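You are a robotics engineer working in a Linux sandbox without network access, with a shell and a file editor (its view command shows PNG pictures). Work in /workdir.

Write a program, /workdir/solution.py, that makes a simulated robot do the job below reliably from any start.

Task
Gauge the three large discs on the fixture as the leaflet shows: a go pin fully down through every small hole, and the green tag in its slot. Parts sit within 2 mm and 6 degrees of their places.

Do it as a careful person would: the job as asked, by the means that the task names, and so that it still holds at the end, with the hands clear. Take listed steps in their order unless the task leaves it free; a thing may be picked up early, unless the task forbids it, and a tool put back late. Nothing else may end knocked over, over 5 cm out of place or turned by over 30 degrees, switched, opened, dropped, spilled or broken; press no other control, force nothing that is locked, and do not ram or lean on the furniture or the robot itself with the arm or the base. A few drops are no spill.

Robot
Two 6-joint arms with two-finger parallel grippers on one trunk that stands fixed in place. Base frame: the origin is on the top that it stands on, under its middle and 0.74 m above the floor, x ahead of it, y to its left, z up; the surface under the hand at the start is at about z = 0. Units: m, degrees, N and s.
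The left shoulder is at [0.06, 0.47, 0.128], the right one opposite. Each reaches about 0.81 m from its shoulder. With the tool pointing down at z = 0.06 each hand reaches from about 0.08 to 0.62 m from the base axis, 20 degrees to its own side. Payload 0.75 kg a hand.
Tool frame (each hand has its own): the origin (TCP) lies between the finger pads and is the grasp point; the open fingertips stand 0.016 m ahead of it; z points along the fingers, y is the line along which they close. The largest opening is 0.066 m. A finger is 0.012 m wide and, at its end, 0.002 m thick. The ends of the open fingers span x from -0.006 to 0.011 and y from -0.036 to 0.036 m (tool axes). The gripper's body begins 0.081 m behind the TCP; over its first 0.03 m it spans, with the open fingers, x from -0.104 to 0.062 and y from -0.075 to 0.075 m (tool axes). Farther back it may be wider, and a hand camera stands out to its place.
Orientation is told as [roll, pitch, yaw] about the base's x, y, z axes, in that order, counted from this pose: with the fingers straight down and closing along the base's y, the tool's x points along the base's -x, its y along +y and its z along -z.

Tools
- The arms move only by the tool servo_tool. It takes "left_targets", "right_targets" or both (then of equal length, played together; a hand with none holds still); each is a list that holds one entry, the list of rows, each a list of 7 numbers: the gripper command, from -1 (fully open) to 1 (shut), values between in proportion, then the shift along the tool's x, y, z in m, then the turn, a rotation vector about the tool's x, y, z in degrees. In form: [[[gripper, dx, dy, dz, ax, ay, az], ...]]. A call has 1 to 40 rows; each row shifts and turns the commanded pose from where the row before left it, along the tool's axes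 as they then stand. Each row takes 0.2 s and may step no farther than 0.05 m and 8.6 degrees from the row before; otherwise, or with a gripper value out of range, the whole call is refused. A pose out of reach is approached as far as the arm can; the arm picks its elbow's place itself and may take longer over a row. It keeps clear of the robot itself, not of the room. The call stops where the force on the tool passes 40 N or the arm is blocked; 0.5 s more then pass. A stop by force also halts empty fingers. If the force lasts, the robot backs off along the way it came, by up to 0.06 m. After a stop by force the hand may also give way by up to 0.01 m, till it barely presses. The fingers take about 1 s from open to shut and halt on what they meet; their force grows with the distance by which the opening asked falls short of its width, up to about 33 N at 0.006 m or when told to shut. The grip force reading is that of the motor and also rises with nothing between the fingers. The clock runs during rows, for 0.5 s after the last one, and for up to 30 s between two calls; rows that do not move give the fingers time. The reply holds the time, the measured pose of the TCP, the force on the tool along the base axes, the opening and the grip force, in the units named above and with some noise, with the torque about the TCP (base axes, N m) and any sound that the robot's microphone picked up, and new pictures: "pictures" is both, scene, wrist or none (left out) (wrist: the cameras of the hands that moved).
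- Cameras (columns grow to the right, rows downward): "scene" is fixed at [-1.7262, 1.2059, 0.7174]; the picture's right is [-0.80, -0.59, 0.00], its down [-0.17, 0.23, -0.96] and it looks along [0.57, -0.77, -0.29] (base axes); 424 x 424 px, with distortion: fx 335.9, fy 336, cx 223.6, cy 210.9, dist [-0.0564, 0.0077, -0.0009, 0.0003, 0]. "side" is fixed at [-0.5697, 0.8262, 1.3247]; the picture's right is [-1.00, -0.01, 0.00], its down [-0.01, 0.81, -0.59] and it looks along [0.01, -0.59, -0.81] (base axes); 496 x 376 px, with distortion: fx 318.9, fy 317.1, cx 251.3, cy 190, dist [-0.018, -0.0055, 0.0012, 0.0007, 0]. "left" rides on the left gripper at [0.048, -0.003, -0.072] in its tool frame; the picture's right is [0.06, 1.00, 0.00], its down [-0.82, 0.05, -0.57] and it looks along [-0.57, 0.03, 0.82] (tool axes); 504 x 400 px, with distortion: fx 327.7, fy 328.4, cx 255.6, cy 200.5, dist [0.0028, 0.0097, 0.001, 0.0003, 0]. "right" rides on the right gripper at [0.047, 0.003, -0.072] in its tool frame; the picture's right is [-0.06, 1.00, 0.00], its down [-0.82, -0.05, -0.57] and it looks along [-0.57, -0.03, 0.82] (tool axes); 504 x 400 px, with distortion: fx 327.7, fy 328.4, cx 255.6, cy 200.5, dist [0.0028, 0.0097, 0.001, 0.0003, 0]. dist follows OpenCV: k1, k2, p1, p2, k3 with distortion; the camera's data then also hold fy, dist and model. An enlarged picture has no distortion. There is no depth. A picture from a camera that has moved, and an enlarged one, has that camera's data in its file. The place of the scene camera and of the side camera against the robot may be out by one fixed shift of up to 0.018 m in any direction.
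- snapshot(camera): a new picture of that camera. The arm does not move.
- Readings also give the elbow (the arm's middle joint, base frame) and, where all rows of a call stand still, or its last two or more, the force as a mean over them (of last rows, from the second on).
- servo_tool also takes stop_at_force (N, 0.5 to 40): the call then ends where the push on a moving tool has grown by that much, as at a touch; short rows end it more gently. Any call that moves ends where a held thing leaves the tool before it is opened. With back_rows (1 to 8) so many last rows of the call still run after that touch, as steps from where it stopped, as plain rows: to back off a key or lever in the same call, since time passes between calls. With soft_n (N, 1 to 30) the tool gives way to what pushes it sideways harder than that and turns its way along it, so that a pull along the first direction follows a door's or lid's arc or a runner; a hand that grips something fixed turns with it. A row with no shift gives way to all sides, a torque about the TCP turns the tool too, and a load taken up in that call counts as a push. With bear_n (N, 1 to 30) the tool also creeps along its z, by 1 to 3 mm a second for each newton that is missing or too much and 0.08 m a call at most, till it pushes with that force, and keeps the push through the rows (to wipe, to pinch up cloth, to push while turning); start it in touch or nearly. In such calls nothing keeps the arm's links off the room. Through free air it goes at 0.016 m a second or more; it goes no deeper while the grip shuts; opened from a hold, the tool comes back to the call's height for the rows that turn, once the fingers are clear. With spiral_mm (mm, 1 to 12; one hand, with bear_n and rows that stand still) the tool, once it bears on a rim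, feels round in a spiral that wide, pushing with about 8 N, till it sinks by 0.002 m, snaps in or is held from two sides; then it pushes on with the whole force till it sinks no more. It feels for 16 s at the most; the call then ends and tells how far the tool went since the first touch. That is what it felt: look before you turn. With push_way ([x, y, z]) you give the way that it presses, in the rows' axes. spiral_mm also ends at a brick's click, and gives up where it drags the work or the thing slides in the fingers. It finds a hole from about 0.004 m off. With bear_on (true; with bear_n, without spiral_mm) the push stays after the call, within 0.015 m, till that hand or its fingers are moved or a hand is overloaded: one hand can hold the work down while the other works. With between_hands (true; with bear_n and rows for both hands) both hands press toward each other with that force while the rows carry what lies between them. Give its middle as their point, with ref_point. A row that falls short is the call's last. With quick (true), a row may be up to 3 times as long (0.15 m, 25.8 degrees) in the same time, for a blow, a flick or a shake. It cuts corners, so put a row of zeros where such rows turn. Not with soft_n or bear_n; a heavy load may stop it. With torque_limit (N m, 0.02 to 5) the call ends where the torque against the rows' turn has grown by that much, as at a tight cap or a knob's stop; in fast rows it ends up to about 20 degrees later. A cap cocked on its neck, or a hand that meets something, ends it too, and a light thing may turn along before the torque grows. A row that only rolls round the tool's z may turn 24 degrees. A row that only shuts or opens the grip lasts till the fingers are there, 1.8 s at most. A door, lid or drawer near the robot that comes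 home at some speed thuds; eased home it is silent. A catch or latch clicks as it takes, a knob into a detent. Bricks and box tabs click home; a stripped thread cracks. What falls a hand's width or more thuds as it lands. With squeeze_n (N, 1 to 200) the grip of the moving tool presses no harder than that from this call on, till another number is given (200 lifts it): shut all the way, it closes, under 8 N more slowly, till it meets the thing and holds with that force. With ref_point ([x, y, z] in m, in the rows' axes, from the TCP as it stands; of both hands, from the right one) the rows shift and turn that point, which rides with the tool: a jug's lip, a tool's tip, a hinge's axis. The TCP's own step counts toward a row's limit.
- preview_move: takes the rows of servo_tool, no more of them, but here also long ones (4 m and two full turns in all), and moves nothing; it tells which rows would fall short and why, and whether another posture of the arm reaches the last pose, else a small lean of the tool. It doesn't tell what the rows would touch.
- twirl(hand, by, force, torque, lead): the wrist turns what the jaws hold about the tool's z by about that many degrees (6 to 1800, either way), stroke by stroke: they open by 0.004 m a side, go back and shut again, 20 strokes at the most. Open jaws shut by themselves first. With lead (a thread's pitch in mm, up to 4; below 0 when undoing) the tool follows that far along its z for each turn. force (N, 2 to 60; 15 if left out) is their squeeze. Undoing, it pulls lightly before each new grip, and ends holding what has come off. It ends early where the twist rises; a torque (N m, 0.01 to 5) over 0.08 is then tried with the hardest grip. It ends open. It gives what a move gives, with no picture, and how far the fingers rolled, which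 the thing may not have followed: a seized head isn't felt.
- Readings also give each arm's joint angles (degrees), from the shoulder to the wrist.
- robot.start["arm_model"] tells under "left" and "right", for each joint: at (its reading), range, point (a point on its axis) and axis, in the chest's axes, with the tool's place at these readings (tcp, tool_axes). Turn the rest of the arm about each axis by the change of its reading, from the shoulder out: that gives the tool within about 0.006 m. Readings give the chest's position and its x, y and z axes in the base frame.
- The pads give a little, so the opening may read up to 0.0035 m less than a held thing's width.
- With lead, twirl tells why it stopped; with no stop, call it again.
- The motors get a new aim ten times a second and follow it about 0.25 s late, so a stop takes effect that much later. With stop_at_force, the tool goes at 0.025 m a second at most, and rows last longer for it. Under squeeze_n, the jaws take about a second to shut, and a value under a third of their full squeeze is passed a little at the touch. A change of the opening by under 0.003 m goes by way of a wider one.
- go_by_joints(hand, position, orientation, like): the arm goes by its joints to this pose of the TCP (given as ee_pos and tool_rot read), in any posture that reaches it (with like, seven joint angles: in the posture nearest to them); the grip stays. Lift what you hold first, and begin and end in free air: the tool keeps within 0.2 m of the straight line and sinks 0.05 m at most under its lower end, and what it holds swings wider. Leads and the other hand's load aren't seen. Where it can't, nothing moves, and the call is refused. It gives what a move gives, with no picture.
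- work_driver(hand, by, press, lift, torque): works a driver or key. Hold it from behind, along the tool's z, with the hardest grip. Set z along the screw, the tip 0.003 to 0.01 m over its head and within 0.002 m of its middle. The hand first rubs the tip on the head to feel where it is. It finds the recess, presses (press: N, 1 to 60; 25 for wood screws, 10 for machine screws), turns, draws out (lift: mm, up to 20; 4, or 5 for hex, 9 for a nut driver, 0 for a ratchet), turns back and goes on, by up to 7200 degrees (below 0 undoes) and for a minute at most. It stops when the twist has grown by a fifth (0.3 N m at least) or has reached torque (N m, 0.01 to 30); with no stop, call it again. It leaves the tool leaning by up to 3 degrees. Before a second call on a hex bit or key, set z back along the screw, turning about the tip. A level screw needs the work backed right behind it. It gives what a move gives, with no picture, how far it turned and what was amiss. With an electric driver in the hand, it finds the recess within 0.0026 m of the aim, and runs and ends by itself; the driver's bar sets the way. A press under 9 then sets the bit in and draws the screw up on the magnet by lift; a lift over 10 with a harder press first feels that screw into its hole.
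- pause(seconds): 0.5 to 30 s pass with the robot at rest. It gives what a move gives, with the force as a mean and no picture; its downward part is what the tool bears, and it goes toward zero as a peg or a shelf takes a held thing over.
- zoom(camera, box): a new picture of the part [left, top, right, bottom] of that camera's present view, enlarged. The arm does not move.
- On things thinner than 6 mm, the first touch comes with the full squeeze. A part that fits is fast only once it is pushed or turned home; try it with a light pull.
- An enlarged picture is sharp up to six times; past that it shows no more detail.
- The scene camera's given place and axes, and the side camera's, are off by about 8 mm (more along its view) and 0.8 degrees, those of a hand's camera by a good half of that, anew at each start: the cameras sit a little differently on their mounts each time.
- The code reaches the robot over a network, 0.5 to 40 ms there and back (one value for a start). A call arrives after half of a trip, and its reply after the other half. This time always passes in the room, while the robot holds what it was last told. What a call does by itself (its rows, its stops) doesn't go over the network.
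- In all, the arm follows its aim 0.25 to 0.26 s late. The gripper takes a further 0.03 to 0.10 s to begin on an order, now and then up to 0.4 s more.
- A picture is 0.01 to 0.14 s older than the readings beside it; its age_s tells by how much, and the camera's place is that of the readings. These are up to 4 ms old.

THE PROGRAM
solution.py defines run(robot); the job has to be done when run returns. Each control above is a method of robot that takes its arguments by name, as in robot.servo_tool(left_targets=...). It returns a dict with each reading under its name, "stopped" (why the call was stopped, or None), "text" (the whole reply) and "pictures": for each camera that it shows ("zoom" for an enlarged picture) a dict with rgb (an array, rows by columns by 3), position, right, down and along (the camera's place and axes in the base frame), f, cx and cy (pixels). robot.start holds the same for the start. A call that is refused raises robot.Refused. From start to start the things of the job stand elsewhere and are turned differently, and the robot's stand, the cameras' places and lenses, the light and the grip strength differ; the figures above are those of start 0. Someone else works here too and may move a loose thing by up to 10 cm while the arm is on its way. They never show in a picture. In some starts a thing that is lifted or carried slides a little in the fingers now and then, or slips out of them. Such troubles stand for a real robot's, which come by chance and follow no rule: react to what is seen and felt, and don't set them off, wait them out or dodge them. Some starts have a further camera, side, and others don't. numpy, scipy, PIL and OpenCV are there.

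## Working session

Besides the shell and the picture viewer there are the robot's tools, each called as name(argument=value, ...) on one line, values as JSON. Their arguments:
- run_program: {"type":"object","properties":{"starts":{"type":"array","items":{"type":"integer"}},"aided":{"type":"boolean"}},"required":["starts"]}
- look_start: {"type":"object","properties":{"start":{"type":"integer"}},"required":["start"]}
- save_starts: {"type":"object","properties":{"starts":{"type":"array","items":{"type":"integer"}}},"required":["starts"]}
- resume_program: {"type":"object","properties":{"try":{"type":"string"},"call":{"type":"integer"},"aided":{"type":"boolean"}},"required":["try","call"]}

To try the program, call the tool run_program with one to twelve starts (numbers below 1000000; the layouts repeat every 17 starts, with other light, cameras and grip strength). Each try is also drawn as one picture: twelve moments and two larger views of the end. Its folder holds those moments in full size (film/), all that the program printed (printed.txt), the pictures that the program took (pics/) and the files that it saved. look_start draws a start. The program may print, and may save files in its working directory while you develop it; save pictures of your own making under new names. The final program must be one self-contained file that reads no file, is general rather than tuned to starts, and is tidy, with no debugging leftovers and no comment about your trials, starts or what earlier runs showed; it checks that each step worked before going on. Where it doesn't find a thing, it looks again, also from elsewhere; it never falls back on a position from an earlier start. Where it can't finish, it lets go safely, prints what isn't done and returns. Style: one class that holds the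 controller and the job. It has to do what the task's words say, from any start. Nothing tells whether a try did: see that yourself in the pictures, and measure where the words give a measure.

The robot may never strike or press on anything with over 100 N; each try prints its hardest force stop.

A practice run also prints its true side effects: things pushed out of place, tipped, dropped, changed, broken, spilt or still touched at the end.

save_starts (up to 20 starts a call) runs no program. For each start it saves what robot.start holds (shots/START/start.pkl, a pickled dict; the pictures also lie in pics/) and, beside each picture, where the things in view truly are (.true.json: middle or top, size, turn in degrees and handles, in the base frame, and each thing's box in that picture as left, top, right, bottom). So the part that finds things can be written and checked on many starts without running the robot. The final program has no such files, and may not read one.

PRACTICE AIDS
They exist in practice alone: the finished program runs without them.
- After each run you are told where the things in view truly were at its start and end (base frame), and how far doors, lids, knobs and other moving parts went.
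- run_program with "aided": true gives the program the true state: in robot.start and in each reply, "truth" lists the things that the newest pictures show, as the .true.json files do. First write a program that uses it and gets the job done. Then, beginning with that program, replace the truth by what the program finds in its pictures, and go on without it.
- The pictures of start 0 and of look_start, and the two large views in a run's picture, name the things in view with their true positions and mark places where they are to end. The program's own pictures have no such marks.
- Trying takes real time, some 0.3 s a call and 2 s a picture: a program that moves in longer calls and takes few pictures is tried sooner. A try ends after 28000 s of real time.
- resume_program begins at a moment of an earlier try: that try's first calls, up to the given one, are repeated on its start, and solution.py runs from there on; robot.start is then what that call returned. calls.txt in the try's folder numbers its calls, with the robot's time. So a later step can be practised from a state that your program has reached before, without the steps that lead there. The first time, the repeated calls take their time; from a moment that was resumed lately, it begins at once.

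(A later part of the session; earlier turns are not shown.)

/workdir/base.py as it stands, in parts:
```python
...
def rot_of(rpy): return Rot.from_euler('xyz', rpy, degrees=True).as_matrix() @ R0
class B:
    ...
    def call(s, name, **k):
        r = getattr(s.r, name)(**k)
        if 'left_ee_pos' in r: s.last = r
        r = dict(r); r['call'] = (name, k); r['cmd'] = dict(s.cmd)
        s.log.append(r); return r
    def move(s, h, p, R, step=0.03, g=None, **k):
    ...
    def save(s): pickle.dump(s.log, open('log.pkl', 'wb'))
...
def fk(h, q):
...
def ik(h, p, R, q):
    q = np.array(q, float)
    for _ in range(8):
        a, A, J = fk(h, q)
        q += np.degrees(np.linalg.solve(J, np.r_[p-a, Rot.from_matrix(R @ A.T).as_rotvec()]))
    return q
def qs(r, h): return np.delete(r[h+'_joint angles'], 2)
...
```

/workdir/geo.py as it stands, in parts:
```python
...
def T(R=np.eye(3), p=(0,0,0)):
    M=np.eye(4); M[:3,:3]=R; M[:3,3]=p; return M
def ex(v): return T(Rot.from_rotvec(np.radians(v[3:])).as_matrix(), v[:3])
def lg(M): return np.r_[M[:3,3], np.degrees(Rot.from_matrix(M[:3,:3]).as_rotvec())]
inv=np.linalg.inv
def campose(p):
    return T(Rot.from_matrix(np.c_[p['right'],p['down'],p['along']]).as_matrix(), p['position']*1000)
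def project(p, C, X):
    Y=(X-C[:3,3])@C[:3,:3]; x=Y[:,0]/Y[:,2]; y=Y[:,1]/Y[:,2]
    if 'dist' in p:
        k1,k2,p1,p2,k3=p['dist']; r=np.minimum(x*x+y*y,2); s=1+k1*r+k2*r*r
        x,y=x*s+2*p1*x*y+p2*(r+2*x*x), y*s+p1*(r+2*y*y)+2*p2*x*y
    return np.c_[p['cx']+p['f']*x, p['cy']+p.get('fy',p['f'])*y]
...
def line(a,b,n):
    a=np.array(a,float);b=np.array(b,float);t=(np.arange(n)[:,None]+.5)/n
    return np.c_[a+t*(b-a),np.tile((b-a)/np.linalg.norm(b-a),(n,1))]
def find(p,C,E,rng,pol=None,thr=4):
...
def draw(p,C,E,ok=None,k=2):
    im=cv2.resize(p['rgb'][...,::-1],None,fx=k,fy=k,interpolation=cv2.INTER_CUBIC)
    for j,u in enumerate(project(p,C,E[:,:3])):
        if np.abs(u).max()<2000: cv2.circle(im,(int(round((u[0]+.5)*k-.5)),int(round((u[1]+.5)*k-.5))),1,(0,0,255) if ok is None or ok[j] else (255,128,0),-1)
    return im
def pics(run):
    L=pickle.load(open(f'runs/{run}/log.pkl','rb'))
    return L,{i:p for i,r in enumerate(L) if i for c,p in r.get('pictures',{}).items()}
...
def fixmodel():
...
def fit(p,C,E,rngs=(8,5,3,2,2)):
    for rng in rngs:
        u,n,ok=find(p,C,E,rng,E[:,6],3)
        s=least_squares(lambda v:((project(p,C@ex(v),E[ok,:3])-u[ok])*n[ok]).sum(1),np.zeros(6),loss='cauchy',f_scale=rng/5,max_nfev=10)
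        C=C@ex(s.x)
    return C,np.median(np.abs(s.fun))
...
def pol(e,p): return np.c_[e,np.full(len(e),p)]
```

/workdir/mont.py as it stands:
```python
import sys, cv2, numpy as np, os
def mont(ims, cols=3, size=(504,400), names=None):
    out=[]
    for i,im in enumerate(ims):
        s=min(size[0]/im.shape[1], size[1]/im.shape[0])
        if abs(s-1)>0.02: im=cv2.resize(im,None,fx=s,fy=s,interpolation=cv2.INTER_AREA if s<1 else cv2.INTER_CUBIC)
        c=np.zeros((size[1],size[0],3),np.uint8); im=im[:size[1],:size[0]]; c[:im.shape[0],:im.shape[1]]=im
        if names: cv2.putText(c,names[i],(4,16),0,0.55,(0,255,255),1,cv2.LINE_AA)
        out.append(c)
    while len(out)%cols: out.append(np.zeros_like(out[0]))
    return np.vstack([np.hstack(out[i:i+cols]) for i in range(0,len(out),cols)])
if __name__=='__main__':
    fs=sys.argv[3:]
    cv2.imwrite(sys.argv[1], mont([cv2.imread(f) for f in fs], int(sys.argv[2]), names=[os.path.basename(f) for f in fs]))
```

View /workdir/my/a.png

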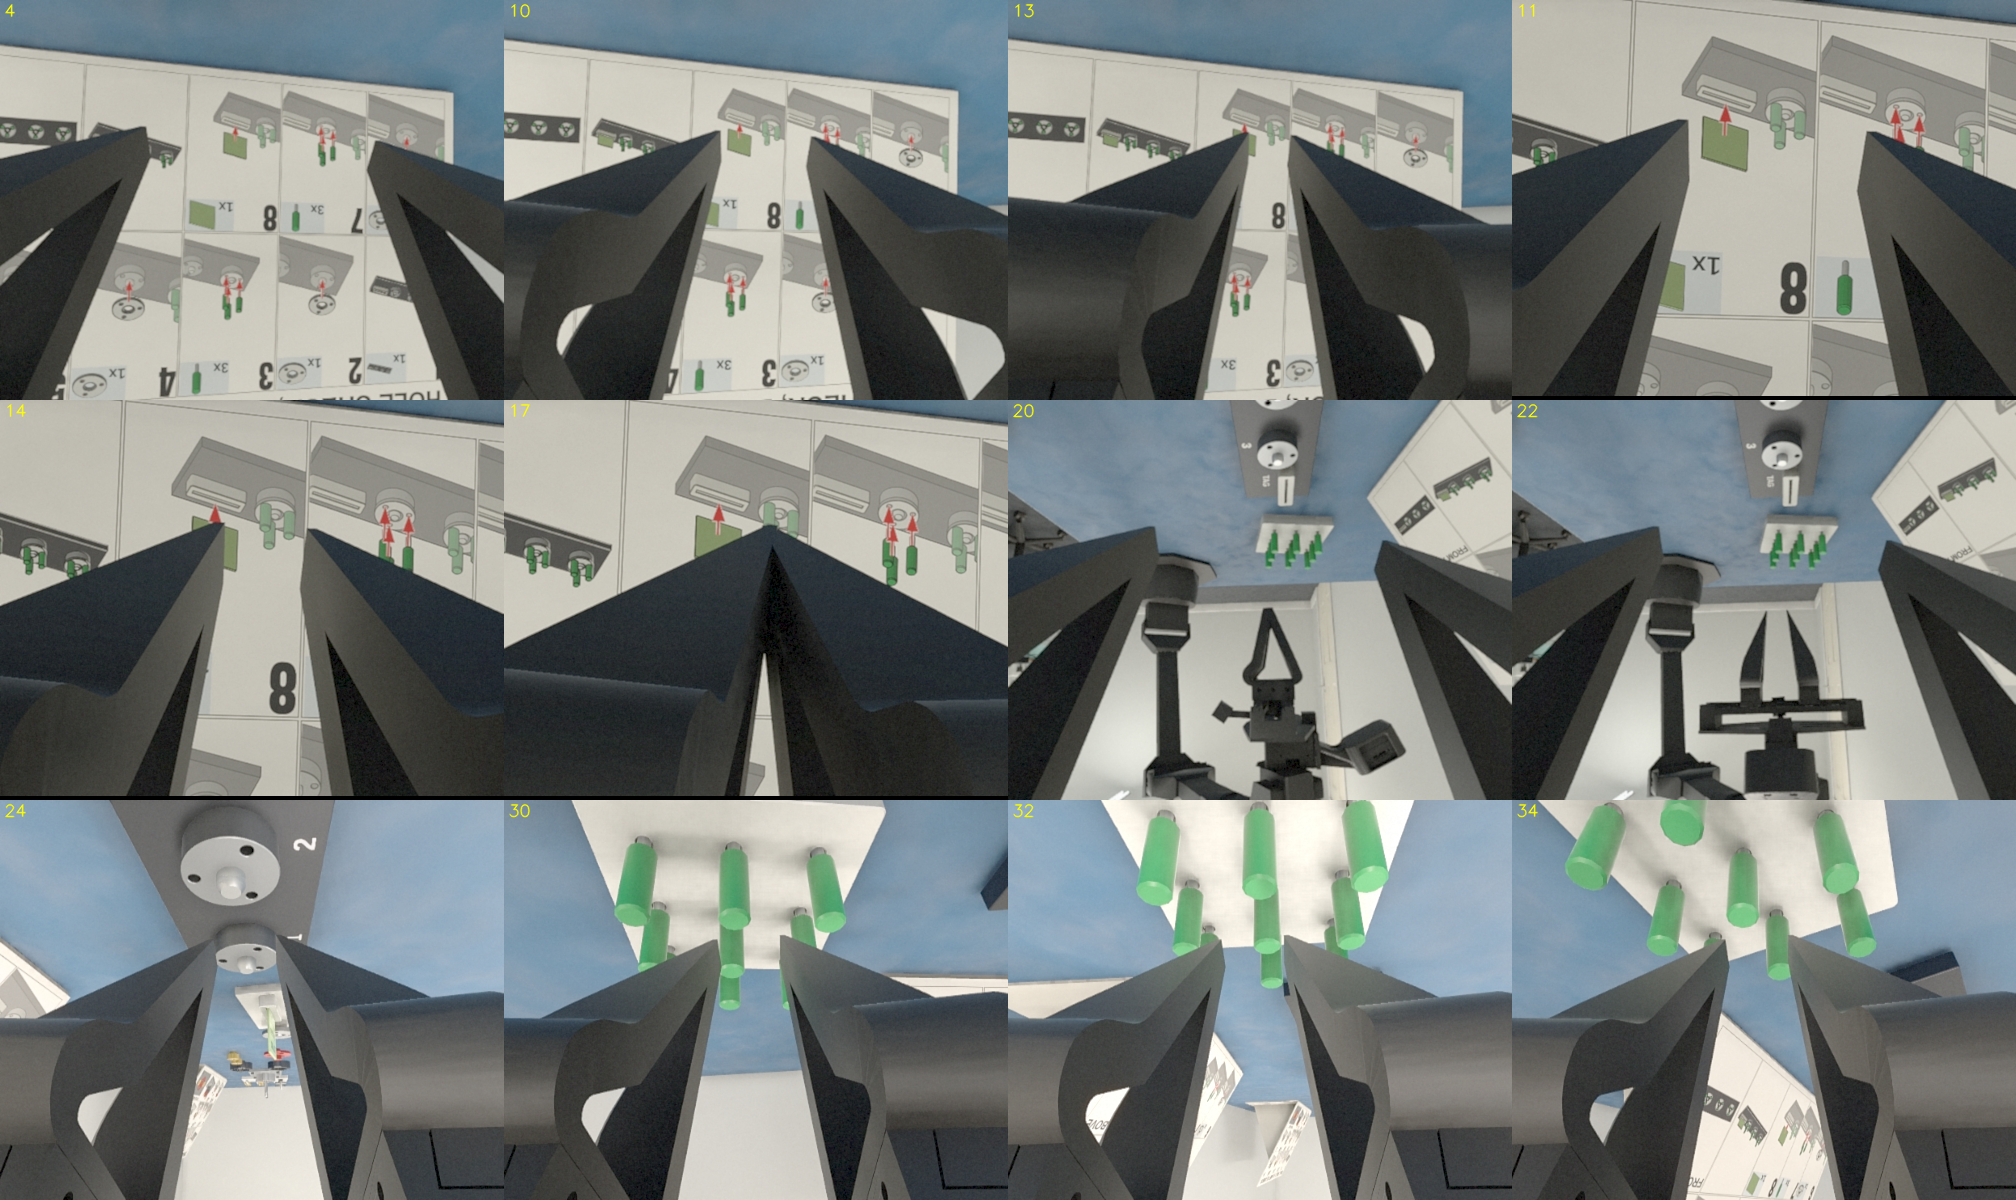

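```bash
cd /workdir; cat > g4.py <<'EOF'
from geo import *
L,P=pics('005_start5')
tool=lambda r,h:T(rot_of(r[h+'_tool_rot']),np.array(r[h+'_ee_pos'])*1000)
S=[pickle.load(open(f'shots/{s}/start.pkl','rb')) for s in range(17)]
for h in ('left','right'):
    a=np.array([lg(inv(tool(s,h))@campose(s['pictures'][h])) for s in S]); print(h,a.mean(0),a.std(0))
Mn={h:ex(np.mean([lg(inv(tool(s,h))@campose(s['pictures'][h])) for s in S],0)) for h in('left','right')}
g0=dict(xa=4.5,xb=-4.5,z=16,y=0,t=2,dx=.3,dy=.3,ex=-.3,ey=.03,zb=16)
names=list(g0); N=len(names)
def pts(G,w):
    D={}
    for s,k in((-1,'l'),(1,'r')):
        y=w/2+G['y']
        D[k+'1']=np.array([G['xa'],s*y,G['z']]); D[k+'2']=np.array([G['xb'],s*y,G['zb']]); D[k+'3']=np.array([G['xa'],s*(y+G['t']),G['z']])
        D[k+'4']=D[k+'3']+45*np.array([G['dx'],s*G['dy'],-1]); D[k+'5']=D[k+'2']+55*np.array([G['ex'],s*G['ey'],-1])
    return D
def model(G,w):
    D=pts(G,w); return pol(np.vstack([line(D[k+a],D[k+b],n) for k in 'lr' for a,b,n in(('1','2',10),('1','3',2),('3','4',30),('2','5',30))]),0)
lab={4:dict(l1=(146,126),l2=(150,156),r1=(375,141),r2=(367,171)),11:dict(l1=(176,120),l2=(177,180),r1=(356,131),r2=(345,191),l3=(165,120)),14:dict(l1=(224,123),l2=(222,186),r1=(308,128),r2=(301,190))}
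W={i:(L[i] if i%3==1 else L[i-1])['left_gripper_width']*1000 for i in (4,5,7,8,10,11,13,14)}
g=np.array(list(g0.values()),float); G=lambda x:dict(zip(names,x[:N]))
sg=np.array([3,3,.01,2,1,.2,.2,.2,.1,.01])
def res(x):
    r=[(x[:N]-g)/sg,x[N:]/[3,3,3,.4,.4,.4]]
    for i in lab: D=pts(G(x),W[i]); r.append((project(P[i],Mn['left']@ex(x[N:]),np.array([D[k] for k in lab[i]]))-np.array(list(lab[i].values()))).ravel())
    for i,a,b,u in ((4,'l3','l4',(0,171)),(4,'l2','l5',(54,399)),(4,'r2','r5',(441,399)),(14,'l3','l4',(0,205)),(14,'r3','r4',(503,218)),(14,'l2','l5',(184,395)),(14,'r2','r5',(324,395))):
        D=pts(G(x),W[i]); p,q=project(P[i],Mn['left']@ex(x[N:]),np.array([D[a],D[b]])); t=(q-p)/np.linalg.norm(q-p); r.append([(u-p)@[t[1],-t[0]]])
    return np.concatenate(r)
s=least_squares(res,np.r_[g,np.zeros(6)]); x=s.x; print(x,s.cost)
for rng in (4,3,2,2):
    M=[(i,*find(P[i],Mn['left']@ex(x[N:]),model(G(x),W[i]),rng)) for i in W]
    s=least_squares(lambda x:np.concatenate([(x[:N]-g)/sg*.1,x[N:]/[3,3,3,.4,.4,.4]*.1]*4+[((project(P[i],Mn['left']@ex(x[N:]),model(G(x),W[i])[ok,:3])-u[ok])*n[ok]).sum(1) for i,u,n,ok in M]),x,loss='cauchy',f_scale=.5); x=s.x
print(G(x.round(3)),x[N:],np.median(abs(s.fun)))
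cv2.imwrite('my/a.png',mont([draw(P[i],Mn['left']@ex(x[N:]),model(G(x),W[i])) for i in (4,11)],2,(900,720)))
E=model(G(x),66); out=[]
for k,st in enumerate(S):
    for h in Mn:
        p=st['pictures'][h]; gr=cv2.GaussianBlur(np.log(p['rgb'].max(2)+10.),(0,0),1.5); gx=cv2.Sobel(gr,-1,1,0); gy=cv2.Sobel(gr,-1,0,1); best=(0,)
        for v in np.mgrid[-9:9:.7,-9:9:.7,-16:16:2].reshape(3,-1).T:
            C=Mn[h].copy(); C[:3,3]+=C[:3,:3]@v; u=project(p,C,E[:,:3]).round().astype(int); o=(u[:,0]>0)&(u[:,0]<504)&(u[:,1]<400); u=u[o]
            sc=np.minimum(np.hypot(gx[u[:,1],u[:,0]],gy[u[:,1],u[:,0]]),2).mean()
            if sc>best[0]: best=(sc,C)
        C,e=fit(p,best[1],E,(5,3,2,2)); out.append(np.r_[C[:3,3]-Mn[h][:3,3],lg(inv(Mn[h])@C)[3:]]); print(k,h,out[-1],round(e,2))
print(np.mean(out,0),np.std(out,0))
EOF
python3 g4.py
```

```text
left [ 47.454  -3.013 -71.755 -28.089 -26.454  83.621] [0.649 0.592 0.188 0.061 0.075 0.063]
right [ 47.808   2.789 -72.185 -26.877 -28.547  90.199] [0.697 0.574 0.242 0.056 0.076 0.047]
[ 6.332 -3.775 16.     0.131  1.611 -0.038  0.939 -0.336  0.076 16.    -0.171  2.453  0.947 -0.061 -0.641 -0.188] 26.979332791672725
{'xa': np.float64(6.449), 'xb': np.float64(-3.488), 'z': np.float64(16.001), 'y': np.float64(-0.078), 't': np.float64(1.709), 'dx': np.float64(0.341), 'dy': np.float64(0.155), 'ex': np.float64(-0.362), 'ey': np.float64(0.102), 'zb': np.float64(15.999)} [-1.586  2.517  1.463  0.1    0.216 -0.079] 0.25676791013842853
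0 left [ 1.149 -2.445  1.741 -0.508  0.672  0.666] 0.1
0 right [-5.264  3.301  2.371  0.422 -0.373  0.178] 0.08
1 left [ 3.01   5.025  3.255 -1.631 -1.433 -0.114] 0.16
1 right [-5.632 -1.71   0.727  0.164  0.048  0.305] 0.1
2 left [-5.756 -3.133  5.616 -0.606  0.571  0.337] 0.12
2 right [ 3.314 -6.64   6.602 -0.838  0.793  0.19 ] 0.12
3 left [ 0.509 -2.818 -3.591 -0.377  0.145 -0.002] 0.14
3 right [-4.349  3.085 -0.969  0.147 -0.307  0.13 ] 0.08
4 left [ 0.733 -2.016 -1.232 -0.022  0.     0.001] 0.15
4 right [-7.961  4.698  5.377  0.117  0.097 -0.369] 0.1
5 left [-2.922 -1.751 -0.234  0.008  0.418 -0.134] 0.09
5 right [ 6.027  1.218 -5.286 -2.808  1.17   0.558] 0.08
6 left [-2.533  2.734  4.921  0.403  0.458  0.233] 0.11
6 right [ 1.942 -5.155  2.961 -2.237  1.655  0.153] 0.15
7 left [-5.973 -4.677  0.518 -0.003  0.546  0.458] 0.09
7 right [-4.338  2.26   6.301  0.301 -0.317 -0.282] 0.09
8 left [-7.204  4.196  5.381 -0.356 -0.062 -0.118] 0.08
8 right [ 5.445 -4.62  -0.31  -1.772  1.119  0.176] 0.16
9 left [ 2.514  4.395 -5.061 -0.117  0.725  0.086] 0.17
9 right [-5.593 -2.862  0.318 -0.193 -0.517 -0.206] 0.06
10 left [-3.733 -0.375  4.905 -0.397  0.414 -0.482] 0.1
10 right [-0.981  2.36  -1.737  0.021 -0.067  0.126] 0.11
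11 left [-2.336 -2.745 -0.77   0.288  0.223 -0.135] 0.08
11 right [ 6.926  0.615  4.284 -1.309  0.783  0.276] 0.12
12 left [-1.453  4.007  0.48  -0.158  0.096 -0.143] 0.07
12 right [-4.127  2.985 -0.548 -0.119 -0.041 -0.156] 0.07
13 left [-10.469  -0.132   8.842   0.078   0.884   0.116] 0.08
13 right [-9.234  4.941  2.523 -0.116 -0.816  0.299] 0.1
14 left [-12.541  -2.465   6.661  -0.238   0.057  -0.257] 0.1
14 right [-3.035  0.922 -0.054 -0.033  0.043 -0.247] 0.09
15 left [-3.667  1.358  9.711  0.108  0.142  0.181] 0.13
15 right [ 2.822 -7.473  1.971 -2.269  1.224  0.343] 0.12
16 left [ 3.566  2.811  6.035 -2.245 -1.041  0.011] 0.15
16 right [ 8.742  5.862 -3.979 -0.356 -0.321 -0.001] 0.13
[-1.835  0.169  1.992 -0.49   0.206  0.064] [5.06  3.612 3.78  0.859 0.647 0.26 ]
```

View /workdir/my/a.png

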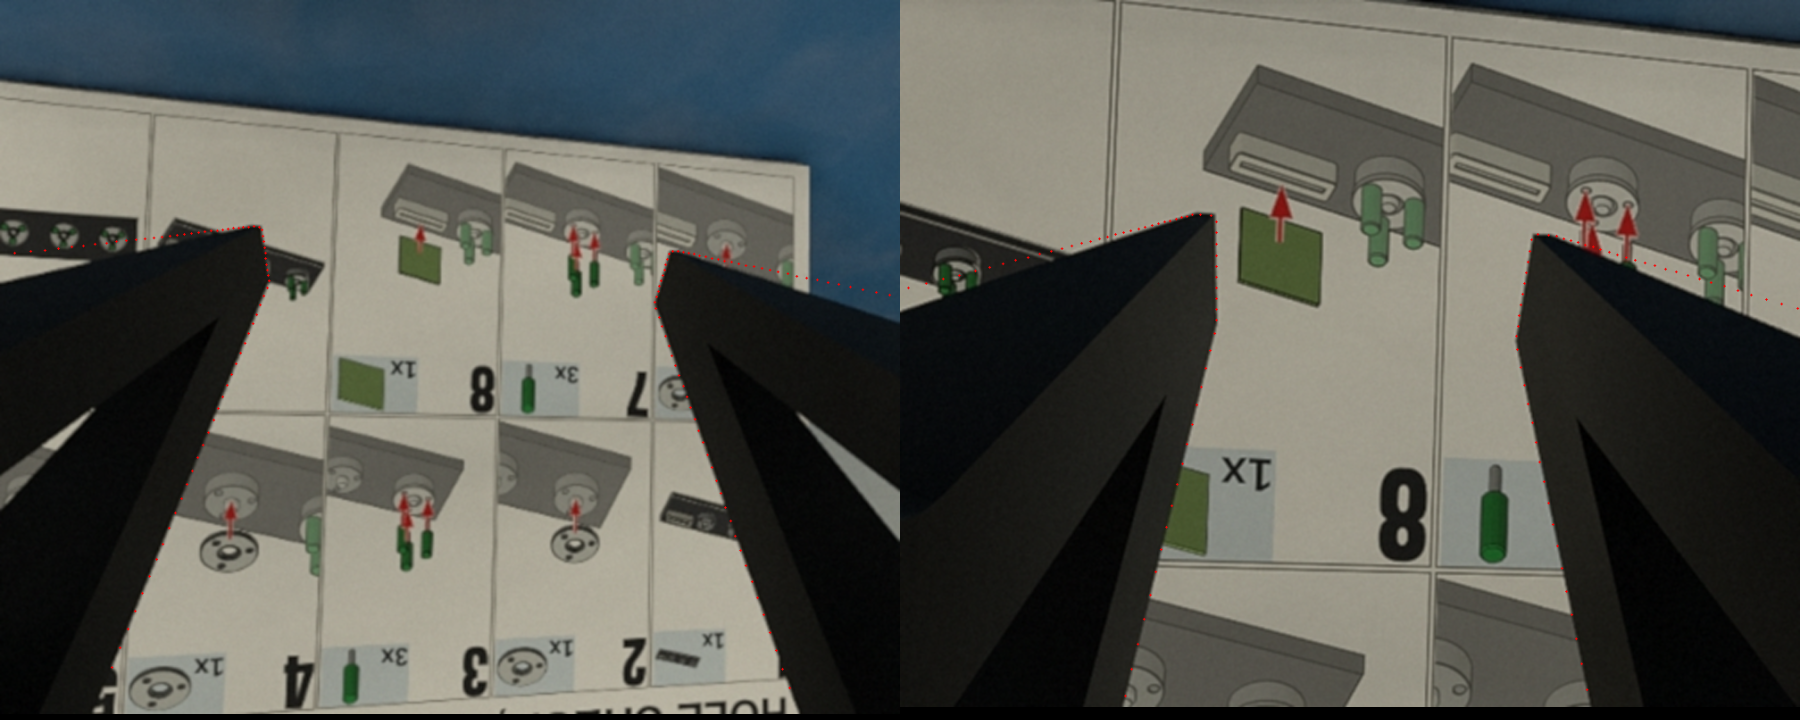

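```bash
cd /workdir; cat > g4b.py <<'EOF'
exec(open('g4.py').read().split("s=least_squares(res,")[0])
print(np.array([lg(inv(tool(L[i],'right'))@campose(P[i])) for i in (23,24,25,26,27,28,30,32,34,36)]))
x=np.r_[6.4,-3.5,16,0,1.7,.2,.3,-.36,.1,16,-1.5,2.5,1.4,0,0,0]
sil={}
for i in W:
    m=cv2.morphologyEx((P[i]['rgb'].max(2)<45).astype(np.uint8),cv2.MORPH_OPEN,np.ones((9,9)))
    sil[i]=[(k,c,60+np.argmax(cv2.erode(m,np.ones((21,1)),anchor=(0,0))[60:,c])-.5) for k,cs in (('l',(10,30,60)),('r',(440,470,495))) for c in cs]
def r2(x):
    r=[]
    for i in W:
        D=pts(G(x),W[i])
        for k,c,v in sil[i]:
            p,q=project(P[i],Mn['left']@ex(x[N:]),np.array([D[k+'3'],D[k+'4']*.5+.5*D[k+'3']])); t=(q-p)/np.linalg.norm(q-p); r.append((np.array([c,v])-p)@[t[1],-t[0]])
    return np.array(r)
s=least_squares(lambda v:r2(np.r_[x[:5],v,x[7:]]),x[5:7],loss='soft_l1'); x[5:7]=s.x; print(s.x,s.fun.round(1))
for rng in (4,3,2,2):
    M=[(i,*find(P[i],Mn['left']@ex(x[N:]),model(G(x),W[i]),rng)) for i in W]
    s=least_squares(lambda x:np.concatenate([(x[:N]-g)/sg*.1,x[N:]/[3,3,3,.4,.4,.4]*.1]*4+[((project(P[i],Mn['left']@ex(x[N:]),model(G(x),W[i])[ok,:3])-u[ok])*n[ok]).sum(1) for i,u,n,ok in M]),x,loss='cauchy',f_scale=.5); x=s.x
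print({k:float(v) for k,v in G(x.round(3)).items()},x[N:],np.median(abs(s.fun)))
cv2.imwrite('my/a.png',mont([draw(P[i],Mn['left']@ex(x[N:]),model(G(x),W[i])) for i in (4,11)],2,(900,720)))
out=[]
for k,st in enumerate(S):
    for h in Mn:
        E=model(G(x),st[h+'_gripper_width']*1000)
        p=st['pictures'][h]; gr=cv2.GaussianBlur(np.log(p['rgb'].max(2)+10.),(0,0),1.5); gx=cv2.Sobel(gr,-1,1,0); gy=cv2.Sobel(gr,-1,0,1); best=(0,)
        for v in np.mgrid[-9:9:.7,-9:9:.7,-16:16:2].reshape(3,-1).T:
            C=Mn[h].copy(); C[:3,3]+=C[:3,:3]@v; u=project(p,C,E[:,:3]).round().astype(int); o=(u[:,0]>0)&(u[:,0]<504)&(u[:,1]<400); u=u[o]
            sc=np.minimum(np.hypot(gx[u[:,1],u[:,0]],gy[u[:,1],u[:,0]]),2).mean()
            if sc>best[0]: best=(sc,C)
        C,e=fit(p,best[1],E,(5,3,2,2)); out.append(np.r_[C[:3,3]-Mn[h][:3,3],lg(inv(Mn[h])@C)[3:],e])
print(np.array(out)[:12]);print(np.mean(out,0),np.std(out,0))
EOF
python3 g4b.py
```

```text
left [ 47.454  -3.013 -71.755 -28.089 -26.454  83.621] [0.649 0.592 0.188 0.061 0.075 0.063]
right [ 47.808   2.789 -72.185 -26.877 -28.547  90.199] [0.697 0.574 0.242 0.056 0.076 0.047]
[[ 47.207   3.532 -71.889 -26.766 -28.54   90.282]
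 [ 46.914   3.7   -71.922 -26.772 -28.493  90.245]
 [ 47.508   4.031 -72.228 -26.766 -28.494  90.188]
 [ 46.799   3.428 -72.098 -26.874 -28.435  90.26 ]
 [ 48.117   2.206 -72.369 -26.793 -28.586  90.23 ]
 [ 48.606   2.864 -71.811 -26.825 -28.577  90.266]
 [ 48.082   2.988 -72.472 -26.822 -28.638  90.164]
 [ 47.076   3.863 -72.406 -26.734 -28.509  90.249]
 [ 47.409   3.798 -72.445 -26.776 -28.494  90.203]
 [ 48.198   2.529 -72.168 -26.803 -28.666  90.185]]
[0.146 0.583] [ -1.7  -1.8  -5.3  -0.6   0.7   1.3  -0.5   1.3  41.5  53.6  63.4  -4.   -1.6  -0.9  -0.5  -0.8   0.4   0.8 -14.2  -3.   -0.6  -2.6  -1.4  -1.9   1.3  12.4   0.9  -0.5  -0.   -0.5 -44.8  -0.6 -14.9
  -1.7  -2.1  -1.7 -16.5  -7.6   4.8  -1.6  -2.9   2.9 -70.7   2.8 -39.2  -3.3  -2.7  -3.4]
{'xa': 6.533, 'xb': -3.467, 'z': 16.001, 'y': -0.075, 't': 1.605, 'dx': 0.193, 'dy': 0.456, 'ex': -0.363, 'ey': 0.102, 'zb': 15.999} [-1.733  2.641  1.462  0.177  0.308 -0.144] 0.2186319511068072
[[ 0.928 -2.686  1.479 -0.384  0.802  0.596  0.08 ]
 [-5.402  3.455  2.211  0.487 -0.461  0.22   0.085]
 [-0.155  1.702  1.446  0.419  0.409  0.075  0.072]
 [-5.807 -1.593  0.683  0.195 -0.02   0.328  0.08 ]
 [-5.821 -3.151  5.549 -0.563  0.583  0.336  0.085]
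 [ 1.5   -4.285  5.218  0.45  -0.539  0.111  0.062]
 [ 0.352 -3.161 -3.765 -0.325  0.332 -0.077  0.084]
 [-4.479  3.184 -1.149  0.2   -0.362  0.159  0.063]
 [ 0.573 -1.858 -1.5    0.08  -0.081  0.037  0.087]
 [-8.045  4.783  5.243  0.13   0.049 -0.339  0.072]
 [-3.089 -1.588 -0.221  0.088  0.336 -0.097  0.075]
 [ 1.397  4.25  -7.411 -0.108 -0.441  0.188  0.062]]
[-2.648  0.385  1.392  0.021  0.083  0.009  0.076] [4.382 3.083 3.912 0.261 0.416 0.245 0.017]
```

```bash
cd /workdir; cat > g2.py <<'EOF'
from geo import *
np.set_printoptions(precision=2, linewidth=250)
L,P=pics('004_start5'); h='right'; F=T(p=(308,-10,0)); E=fixmodel()
tool=lambda r:T(rot_of(r[h+'_tool_rot']),np.array(r[h+'_ee_pos'])*1000)
M=ex(np.mean([lg(inv(tool(L[i]))@campose(P[i])) for i in P],0))
D=T(p=(300,-55,89))@ex([0,0,0,1.3,.5,.3])@T(p=(-305,60,-80)); out=[]
Rz=Rot.from_euler('z',59,degrees=True).as_matrix()
for i in P:
    C,e=fit(P[i],inv(F)@D@campose(P[i]),E); D=F@C@inv(campose(P[i]))
    out.append([(F@C@inv(M))[:3,3]@Rz,(campose(P[i])@inv(M))[:3,3]@Rz,tool(L[i])[:3,3]@Rz,fk(h,qs(L[i],h))[0]*1000@Rz])
o=np.array(out); o-=o.mean(0)
for a,i in zip(o[:26],P): print(i,P[i]['age_s'],a[0],a[1]-a[0],a[2]-a[0],a[3]-a[0])
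print((o-o[:,:1]).std(0),(o[:,1]-o[:,2]).std(0))
EOF
python3 g2.py
```

```text
7 0.041 [0.76 0.05 3.91] [ 0.06  0.14 -0.03] [-0.08 -0.03 -0.25] [-0.27 -0.11 -0.31]
8 0.026 [-0.05  0.11  3.04] [-0.18 -0.07  0.07] [-0.04  0.02 -0.08] [ 0.04 -0.17  0.07]
9 0.054 [-0.16  2.17  2.99] [-0.12  0.07  0.02] [ 0.13 -0.01 -0.13] [0.13 0.09 0.13]
10 0.038 [-1.25  4.36  1.93] [-0.09  0.11 -0.09] [-0.06 -0.06 -0.07] [-0.32 -0.12 -0.29]
11 0.023 [-2.58  5.49  1.56] [-0.06 -0.15 -0.24] [-0.24 -0.23 -0.1 ] [-0.2  -0.59 -0.38]
12 0.041 [-3.88  5.36  1.45] [-0.29  0.1  -0.08] [-0.35  0.1  -0.09] [-0.29 -0.46 -0.23]
13 0.025 [-4.97  6.54  1.48] [-0.31 -0.09 -0.21] [-0.6  -0.01 -0.12] [-0.26  0.18 -0.2 ]
14 0.043 [-5.83  6.62  0.61] [-0.36  0.17 -0.23] [-0.51  0.03  0.05] [-0.43  0.43 -0.3 ]
15 0.028 [-6.01  6.68  0.41] [-0.26  0.2  -0.14] [-0.38  0.05  0.15] [-0.25  0.37 -0.1 ]
16 0.046 [-5.65  6.47  0.49] [-0.26  0.21 -0.23] [-0.37  0.02  0.07] [-0.26  0.24 -0.19]
17 0.03 [-5.63  6.44  0.53] [-0.36  0.18 -0.27] [-0.38  0.05  0.03] [-0.28  0.27 -0.24]
18 0.025 [-5.48  5.85  0.58] [-0.41 -0.09 -0.16] [-0.26 -0.01  0.08] [-0.42 -0.29 -0.29]
19 0.043 [-3.59  4.49  0.55] [-0.07 -0.22 -0.09] [-0.3   0.01  0.01] [-0.21 -0.42 -0.34]
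20 0.027 [-3.48  4.41  0.5 ] [-0.17 -0.15 -0.04] [-0.27  0.06  0.16] [ 0.2  -0.34  0.19]
21 0.035 [-2.76  2.56  1.13] [ 0.01 -0.47 -0.1 ] [-0.06 -0.22 -0.17] [ 0.   -0.3   0.04]
22 0.053 [-1.74  1.15  1.45] [-0.29  0.1   0.03] [ 0.   -0.03  0.21] [-0.09  0.1  -0.14]
23 0.038 [-1.2  0.8  1.5] [0.09 0.   0.23] [0.11 0.02 0.16] [0.22 0.13 0.3 ]
24 0.022 [-0.39 -0.44  1.64] [-0.03 -0.02  0.03] [ 0.08 -0.03  0.03] [0.12 0.2  0.15]
25 0.04 [ 0.47 -1.75  1.86] [ 0.15 -0.03  0.01] [ 0.26 -0.07 -0.2 ] [ 0.11 -0.48  0.41]
26 0.035 [ 1.38 -2.08  1.87] [0.2  0.03 0.1 ] [ 0.28 -0.12 -0.  ] [ 0.15 -0.48 -0.44]
27 0.053 [ 2.9  -3.06  1.04] [ 0.48 -0.21  0.07] [ 0.33 -0.41 -0.08] [ 0.31 -0.34  0.2 ]
28 0.037 [ 3.36 -5.29  1.01] [ 0.3  -0.07  0.03] [ 0.26 -0.16  0.15] [ 0.36 -0.1   0.75]
29 0.022 [ 5.22 -5.4   1.27] [ 0.54 -0.31  0.18] [ 0.42 -0.12 -0.11] [ 0.24  0.   -0.04]
30 0.04 [ 6.45 -5.73  1.3 ] [0.36 0.06 0.05] [ 0.47 -0.19 -0.14] [ 0.4   0.   -0.06]
31 0.024 [ 7.37 -6.56  1.29] [ 0.57 -0.37  0.02] [ 0.52 -0.18  0.18] [ 0.52 -0.01 -0.05]
32 0.032 [ 7.41 -8.53  1.26] [ 0.38 -0.12  0.05] [ 0.53 -0.04  0.2 ] [ 0.46  0.28 -0.02]
[[0.   0.   0.  ]
 [0.33 0.17 0.13]
 [0.35 0.14 0.13]
 [0.37 0.29 0.27]] [0.15 0.14 0.17]
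```

```bash
cd /workdir; cat > g5.py <<'EOF'
from geo import *
import io,contextlib
with contextlib.redirect_stdout(io.StringIO()):
    a={}; exec(open('g1.py').read(),a); b={}; exec(open('g3.py').read(),b)
F=a['F']; data={'left':[],'right':[]}
for j,i in enumerate(a['ids']):
    h='left' if i<26 else 'right'
    C=a['C0'][j]@ex(a['x'][len(a['g0'])+6*j:][:6]); C,e=fit(a['P'][i-1],C,fixmodel(),(3,2,2))
    data[h].append((campose(a['P'][i]),qs(a['L'][i-1],h),F@C))
for c,i in zip(b['C'],b['ids']): data['left'].append((campose(a['P'][i]),qs(a['L'][i-1],'left'),T(p=(0,0,.3))@b['S']@c))
L,P=pics('005_start5')
for i,j in ((23,3),(24,3),(25,2),(26,3),(27,0)):
    Cr,_,Ct=data['right'][j]; best=None
    for k in range(12):
        C,e=fit(P[i],inv(F)@Ct@inv(Cr)@campose(P[i])@ex(np.r_[np.random.randn(3)*3,0,0,0]),fixmodel(),(14,8,5,3,2,2))
        u,n,ok=find(P[i],C,fixmodel(),2,fixmodel()[:,6]); sc=(ok&(np.linalg.norm(u-project(P[i],C,fixmodel()[:,:3]),axis=1)<.7)).sum()
        if best is None or sc>best[0]: best=(sc,C,e)
    print(i,best[0],best[2]); data['right'].append((campose(P[i]),qs(L[i],'right'),F@best[1]))
pickle.dump(data,open('my/kin.pkl','wb'))
EOF
python3 g5.py; cat > g6.py <<'EOF'
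from geo import *
data=pickle.load(open('my/kin.pkl','rb'))
Mn={'left':ex([47.6,-2.9,-72,-28.089,-26.454,83.621]),'right':ex([47.6,2.9,-72,-26.877,-28.547,90.199])}
for h in data:
  for mode in ('joints','joints+sag','joints+base','joints+sag+base'):
    Q=[]
    for Cr,q,Ct in data[h]: t=Cr@inv(Mn[h]); Q.append(ik(h,t[:3,3]/1000,t[:3,:3],q))
    def res(x):
        r=[]
        for q,(Cr,_,Ct) in zip(Q,data[h]):
            J=fk(h,q)[2]
            p,R,_=fk(h,q+x[:6]+x[12:18]*J[2]); M=T(p=x[6:9])@Mn[h]@ex(np.r_[0,0,0,x[9:12]])
            r.append(lg(inv(Ct@inv(M))@T(R,p*1000+x[18:21]))/[.4,.4,.4,.15,.15,.15])
        return np.r_[np.ravel(r),x/np.r_[[3]*6,[5]*3,[.4]*3,[3 if 'sag' in mode else 1e-3]*6,[5 if 'base' in mode else 1e-3]*3]]
    s=least_squares(res,np.zeros(21)); r=s.fun[:-21].reshape(-1,6)*[.4,.4,.4,.15,.15,.15]
    print(h,mode,s.x.round(2),'\n   ',np.sqrt((r**2).mean(0)))
EOF
python3 g6.py
```

```text
23 381 0.23771467016764408
24 310 0.3168650157052108
25 254 0.22237032439723656
26 140 0.44537062232134
27 235 0.14446179381790297
left joints [ 0.88  0.48 -0.42 -4.46  1.43 -2.99 -2.16 -5.82  0.36 -0.15  0.51  0.46 -0.    0.   -0.   -0.   -0.    0.    0.   -0.   -0.  ] 
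    [0.761 0.964 1.414 0.471 0.547 0.329]
left joints+sag [ 1.22  0.83 -2.42 -4.94  2.01 -2.55 -4.18 -6.29  1.43 -0.13 -0.07  0.05 -0.    1.35 -7.85 -4.83  2.67  0.    0.   -0.    0.  ] 
    [0.675 0.783 0.863 0.412 0.401 0.26 ]
left joints+base [ 1.57  0.22  0.65 -4.49  0.91 -2.33  0.31  1.14  0.7  -0.35  0.4   0.33 -0.    0.   -0.   -0.   -0.    0.    7.6  -6.89  3.  ] 
    [0.488 0.376 0.446 0.398 0.514 0.176]
left joints+sag+base [ 1.57  1.64 -0.22 -4.48  1.13 -2.37 -0.29  1.18  3.79 -0.76  0.02  0.06  0.    2.26 -2.47 -7.19 -0.81 -0.    6.36 -6.81  8.29] 
    [0.442 0.504 0.515 0.386 0.281 0.166]
right joints [-0.33 -0.42  0.8   1.57 -1.31 -1.52  4.28  3.   -8.65 -0.5   0.03 -0.03 -0.    0.    0.   -0.    0.   -0.   -0.   -0.    0.  ] 
    [0.699 0.958 1.474 0.4   0.413 0.223]
right joints+sag [-0.35 -0.68  2.07  1.57 -1.3  -1.53  4.68  3.32 -9.45 -0.55  0.02 -0.04 -0.   -0.83  4.52 -0.49 -3.61 -0.   -0.   -0.    0.  ] 
    [0.6   0.919 1.163 0.399 0.417 0.231]
right joints+base [-0.66  0.86 -0.41  1.54 -1.28 -1.81  4.43  3.25 -8.57 -0.55  0.08 -0.   -0.    0.    0.    0.   -0.    0.   -5.18 -3.01  4.08] 
    [0.657 1.078 1.178 0.371 0.385 0.218]
right joints+sag+base [-0.85  1.07  0.16  1.5  -1.12 -1.98  4.62  3.19 -9.16 -0.58  0.06 -0.02  0.    0.77  1.83  2.06 -3.2   0.   -6.12 -1.5   2.7 ] 
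    [0.64  0.901 1.096 0.376 0.396 0.215]
```

```bash
cd /workdir; cat base.py > solution.py; cat >> solution.py <<'EOF'
def run(robot):
    b = B(robot); h = 'right'; rng = np.random.default_rng(0)
    def rows_to(Q):
        rows = []
        for q in Q:
            p, R, _ = fk(h, q); p0, Ra = b.cmd[h]
            rows.append([float(v) for v in (-1, *(Ra.T @ (p-p0)), *np.degrees(Rot.from_matrix(Ra.T @ R).as_rotvec()))]); b.cmd[h] = (p, R)
        return rows
    def path(Q, tag):
        r = b.call('servo_tool', right_targets=[rows_to(Q)]); r['tag'] = tag; r['qc'] = Q[-1]
    try:
        b.move('left', [0.25, 0.25, 0.25], rot_of([0, 0, 0]))
        b.move(h, [0.25, -0.2, 0.22], rot_of([0, 0, 45]))
        p, R = np.array([0.30, 0.02, 0.11]), rot_of([0, -30, 90])
        r = b.move(h, p, R); q0 = ik(h, p, R, qs(r, h))
        for rows in ([[-1, 0, 0.3, 0, 0, 0, 0]], [[-1, 0, 0.03, 0, 0, 0, 0]]*9, [[-1, 0, 0.03, 0, 0, 0, 0]], [[-1, -0.3, 0.0, 0.1, 0, 0, 0]], [[-1, 0, 0, 0, 0, 0, 170]]):
            print(robot.preview_move(right_targets=[rows]))
        for k in range(40): path([q0 + k*np.array([.02, .04, .03, .04, .04, .05])], 'S1')
        for k in range(20):
            q = q0 + rng.normal(size=6)*.3; d = np.array([-.8, -2, -1.5, 1.5, -1.5, 1.5])
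            path([q+d*f for f in (.5, 1, 1, .66, .33, 0, 0)], 'S2')
        for k in range(20):
            q = q0 + rng.normal(size=6)*.3; d = np.array([-.5, -1.5, -1., 1., -1., 1.])
            path([q+d*f for f in (.5, 1, 1, *np.linspace(1, 0, 12), 0)], 'S2slow')
        for k in range(20):
            q = q0 + rng.normal(size=6)*.3; d = np.array([.4, 1.0, -.8, .8, .8, .8])
            path([q+d*f*(-1)**i for i, f in enumerate(np.linspace(1, 0, 14))]+[q], 'S3')
        for k in range(20):
            pp = p + rng.normal(size=3)*.002
            path([ik(h, pp+[0, 0, z/1000], R, q0) for z in (10, 20, 20, 16, 12, 8, 4, 0, 0)], 'S4')
    finally:
        b.save()
EOF
```

```text
(no output)
```

run_program(starts=[5,8], aided=true)

```text
start 5: the program ran to its end; ended at 265 s after 128 calls; force stops 0; side effects: none; picture: runs/006_start5/film.png
truly, at the start (base frame, m): gauged tag middle [0.294, 0.259, 0.041], turned -83.0 degrees; large flange disc middle [0.21, 0.328, 0.027], turned -31.0 degrees; go pin middle [0.303, -0.257, 0.03], turned -99.0 degrees; go pin middle [0.297, -0.292, 0.03], turned -99.0 degrees; large flange disc middle [0.219, 0.248, 0.027], turned 32.0 degrees; go pin middle [0.338, -0.263, 0.03], turned -99.0 degrees; go pin middle [0.332, -0.298, 0.03], turned -99.0 degrees; go pin middle [0.327, -0.334, 0.03], turned -99.0 degrees; large flange disc middle [0.284, 0.337, 0.027], turned -75.0 degrees; go pin middle [0.374, -0.269, 0.03], turned -99.0 degrees; go pin middle [0.368, -0.304, 0.03], turned -99.0 degrees; go pin middle [0.362, -0.34, 0.03], turned -99.0 degrees; pin rack middle [0.332, -0.298, 0.009], turned -99.0 degrees; gauge fixture middle [0.308, -0.01, 0.02], turned -90.0 degrees; leaflet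 middle [0.566, 0.0, 0.133], turned -99.0 degrees; disc stand middle [0.249, 0.292, 0.016], turned -83.0 degrees
truly, at the end (base frame, m): gauged tag middle [0.294, 0.259, 0.041], turned -83.0 degrees; large flange disc middle [0.21, 0.328, 0.027], turned -31.0 degrees; large flange disc middle [0.219, 0.248, 0.027], turned 32.0 degrees; go pin middle [0.338, -0.263, 0.03], turned -99.0 degrees; large flange disc middle [0.284, 0.337, 0.027], turned -75.0 degrees; go pin middle [0.374, -0.269, 0.03], turned -99.0 degrees; gauge fixture middle [0.308, -0.01, 0.02], turned -90.0 degrees; disc stand middle [0.249, 0.292, 0.016], turned -83.0 degrees; leaflet middle [0.566, 0.0, 0.133], turned -99.0 degrees; pin rack middle [0.332, -0.298, 0.009], turned -99.0 degrees; thumb nut middle [0.378, 0.605, 0.008], turned -90.0 degrees
in rack', 'centre': [0.332, -0.298, 0.009], 'size': [0.115, 0.115, 0.017], 'yaw': -99.0, 'tilt': 0, 'foot_top_z': [0.0, 0.017]}], 'pictures': {}}
{'stopped': None, 'text': 'every row is in reach', 'every row is in reach': '', 'truth': [{'name': 'gauged tag', 'centre': [0.294, 0.259, 0.041], 'size': [0.05, 0.002, 0.056], 'yaw': -83.0, 'tilt': 0, 'foot_top_z': [0.013, 0.069]}, {'name': 'large flange disc', 'centre': [0.21, 0.328, 0.027], 'size': [0.044, 0.044, 0.005], 'yaw': -31.0, 'tilt': 0, 'foot_top_z': [0.024, 0.029]}, {'name': 'go pin', 'centre': [0.303, -0.257, 0.03], 'size': [0.012, 0.012, 0.05], 'yaw': -99.0, 'tilt': 0, 'foot_top_z': [0.005, 0.055]}, {'name': 'go pin', 'centre': [0.297, -0.292, 0.03], 'size': [0.012, 0.012, 0.05], 'yaw': -99.0, 'tilt': 0, 'foot_top_z': [0.005, 0.055]}, {'name': 'large flange disc', 'centre': [0.219, 0.248, 0.027], 'size': [0.044, 0.044, 0.005], 'yaw': 32.0, 'tilt': 0, 'foot_top_z': [0.024, 0.029]}, {'name':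 'go pin', 'centre': [0.338, -0.263, 0.03], 'size': [0.012, 0.012, 0.05], 'yaw': -99.0, 'tilt': 0, 'foot_top_z': [0.005, 0.055]}, {'name': 'go pin', 'centre': [0.332, -0.298, 0.03], 'size': [0.012, 0.012, 0.05], 'yaw': -99.0, 'tilt': 0, 'foot_top_z': [0.005, 0.055]}, {'name': 'go pin', 'centre': [0.327, -0.334, 0.03], 'size': [0.012, 0.012, 0.05], 'yaw': -99.0, 'tilt': 0, 'foot_top_z': [0.005, 0.055]}, {'name': 'large flange disc', 'centre': [0.284, 0.337, 0.027], 'size': [0.044, 0.044, 0.005], 'yaw': -75.0, 'tilt': 0, 'foot_top_z': [0.024, 0.029]}, {'name': 'go pin', 'centre': [0.374, -0.269, 0.03], 'size': [0.012, 0.012, 0.05], 'yaw': -99.0, 'tilt': 0, 'foot_top_z': [0.005, 0.055]}, {'name': 'go pin', 'centre': [0.368, -0.304, 0.03], 'size': [0.012, 0.012, 0.05], 'yaw': -99.0, 'tilt': 0, 'foot_top_z': [0.005, 0.055]}, {'name': 'go pin', 'centre': [0.362, -0.34, 0.03], 'size': [0.012, 0.012, 0.05], 'yaw': -99.0, 'tilt': 0, 'foot_top_z': [0.005, 0.055]}, {'name': 'gauge fixture', 'centre': [0.308, -0.01, 0.02], 'size': [0.3, 0.084, 0.04], 'yaw': -90.0, 'tilt': 0, 'foot_top_z': [0.0, 0.04]}, {'name': 'disc stand', 'centre': [0.249, 0.292, 0.016], 'size': [0.15, 0.145, 0.031], 'yaw': -83.0, 'tilt': 0, 'foot_top_z': [0.0, 0.031]}, {'name': 'leaflet', 'centre': [0.566, 0.0, 0.133], 'size': [0.42, 0.193, 0.265], 'yaw': -99.0, 'tilt': 0, 'foot_top_z': [0.0, 0.265]}, {'name': 'pin rack', 'centre': [0.332, -0.298, 0.009], 'size': [0.115, 0.115, 0.017], 'yaw': -99.0, 'tilt': 0, 'foot_top_z': [0.0, 0.017]}], 'pictures': {}}

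start 8: the program ran to its end; ended at 266 s after 128 calls; force stops 0; side effects: none; picture: runs/006_start8/film.png
truly, at the start (base frame, m): gauged tag middle [0.37, 0.332, 0.041], turned -73.0 degrees; large flange disc middle [0.275, 0.386, 0.027], turned -21.0 degrees; large flange disc middle [0.298, 0.309, 0.027], turned 42.0 degrees; large flange disc middle [0.347, 0.407, 0.027], turned -65.0 degrees; gauge fixture middle [0.308, 0.04, 0.02], turned -90.0 degrees; pin rack middle [0.24, -0.276, 0.009], turned -119.0 degrees; disc stand middle [0.321, 0.357, 0.016], turned -73.0 degrees; leaflet middle [0.607, -0.006, 0.133], turned -97.0 degrees
truly, at the end (base frame, m): gauged tag middle [0.37, 0.332, 0.041], turned -73.0 degrees; large flange disc middle [0.275, 0.386, 0.027], turned -21.0 degrees; large flange disc middle [0.298, 0.309, 0.027], turned 42.0 degrees; large flange disc middle [0.347, 0.407, 0.027], turned -65.0 degrees; gauge fixture middle [0.308, 0.04, 0.02], turned -90.0 degrees; disc stand middle [0.321, 0.357, 0.016], turned -73.0 degrees; leaflet middle [0.607, -0.006, 0.133], turned -97.0 degrees; pin rack middle [0.24, -0.276, 0.009], turned -119.0 degrees
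79 m and 0.0 degrees; no clear posture reaches the last pose from here)', 'truth': [{'name': 'gauged tag', 'centre': [0.37, 0.332, 0.041], 'size': [0.05, 0.002, 0.056], 'yaw': -73.0, 'tilt': 0, 'foot_top_z': [0.013, 0.069]}, {'name': 'large flange disc', 'centre': [0.275, 0.386, 0.027], 'size': [0.044, 0.044, 0.005], 'yaw': -21.0, 'tilt': 0, 'foot_top_z': [0.024, 0.029]}, {'name': 'large flange disc', 'centre': [0.298, 0.309, 0.027], 'size': [0.044, 0.044, 0.005], 'yaw': 42.0, 'tilt': 0, 'foot_top_z': [0.024, 0.029]}, {'name': 'large flange disc', 'centre': [0.347, 0.407, 0.027], 'size': [0.044, 0.044, 0.005], 'yaw': -65.0, 'tilt': 0, 'foot_top_z': [0.024, 0.029]}, {'name': 'gauge fixture', 'centre': [0.308, 0.04, 0.02], 'size': [0.3, 0.084, 0.04], 'yaw': -90.0, 'tilt': 0, 'foot_top_z': [0.0, 0.04]}, {'name': 'disc stand', 'centre': [0.321, 0.357, 0.016], 'size': [0.15, 0.145, 0.031], 'yaw': -73.0, 'tilt': 0, 'foot_top_z': [0.0, 0.031]}, {'name': 'leaflet', 'centre': [0.607, -0.006, 0.133], 'size': [0.42, 0.193, 0.265], 'yaw': -97.0, 'tilt': 0, 'foot_top_z': [0.0, 0.265]}, {'name': 'pin rack', 'centre': [0.24, -0.276, 0.009], 'size': [0.115, 0.115, 0.017], 'yaw': -119.0, 'tilt': 0, 'foot_top_z': [0.0, 0.017]}], 'pictures': {}}
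{'stopped': None, 'text': 'every row is in reach', 'every row is in reach': '', 'truth': [{'name': 'gauged tag', 'centre': [0.37, 0.332, 0.041], 'size': [0.05, 0.002, 0.056], 'yaw': -73.0, 'tilt': 0, 'foot_top_z': [0.013, 0.069]}, {'name': 'large flange disc', 'centre': [0.275, 0.386, 0.027], 'size': [0.044, 0.044, 0.005], 'yaw': -21.0, 'tilt': 0, 'foot_top_z': [0.024, 0.029]}, {'name': 'large flange disc', 'centre': [0.298, 0.309, 0.027], 'size': [0.044, 0.044, 0.005], 'yaw': 42.0, 'tilt': 0, 'foot_top_z': [0.024, 0.029]}, {'name': 'large flange disc', 'centre': [0.347, 0.407, 0.027], 'size': [0.044, 0.044, 0.005], 'yaw': -65.0, 'tilt': 0, 'foot_top_z': [0.024, 0.029]}, {'name': 'gauge fixture', 'centre': [0.308, 0.04, 0.02], 'size': [0.3, 0.084, 0.04], 'yaw': -90.0, 'tilt': 0, 'foot_top_z': [0.0, 0.04]}, {'name': 'disc stand', 'centre': [0.321, 0.357, 0.016], 'size': [0.15, 0.145, 0.031], 'yaw': -73.0, 'tilt': 0, 'foot_top_z': [0.0, 0.031]}, {'name': 'leaflet', 'centre': [0.607, -0.006, 0.133], 'size': [0.42, 0.193, 0.265], 'yaw': -97.0, 'tilt': 0, 'foot_top_z': [0.0, 0.265]}, {'name': 'pin rack', 'centre': [0.24, -0.276, 0.009], 'size': [0.115, 0.115, 0.017], 'yaw': -119.0, 'tilt': 0, 'foot_top_z': [0.0, 0.017]}], 'pictures': {}}
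```

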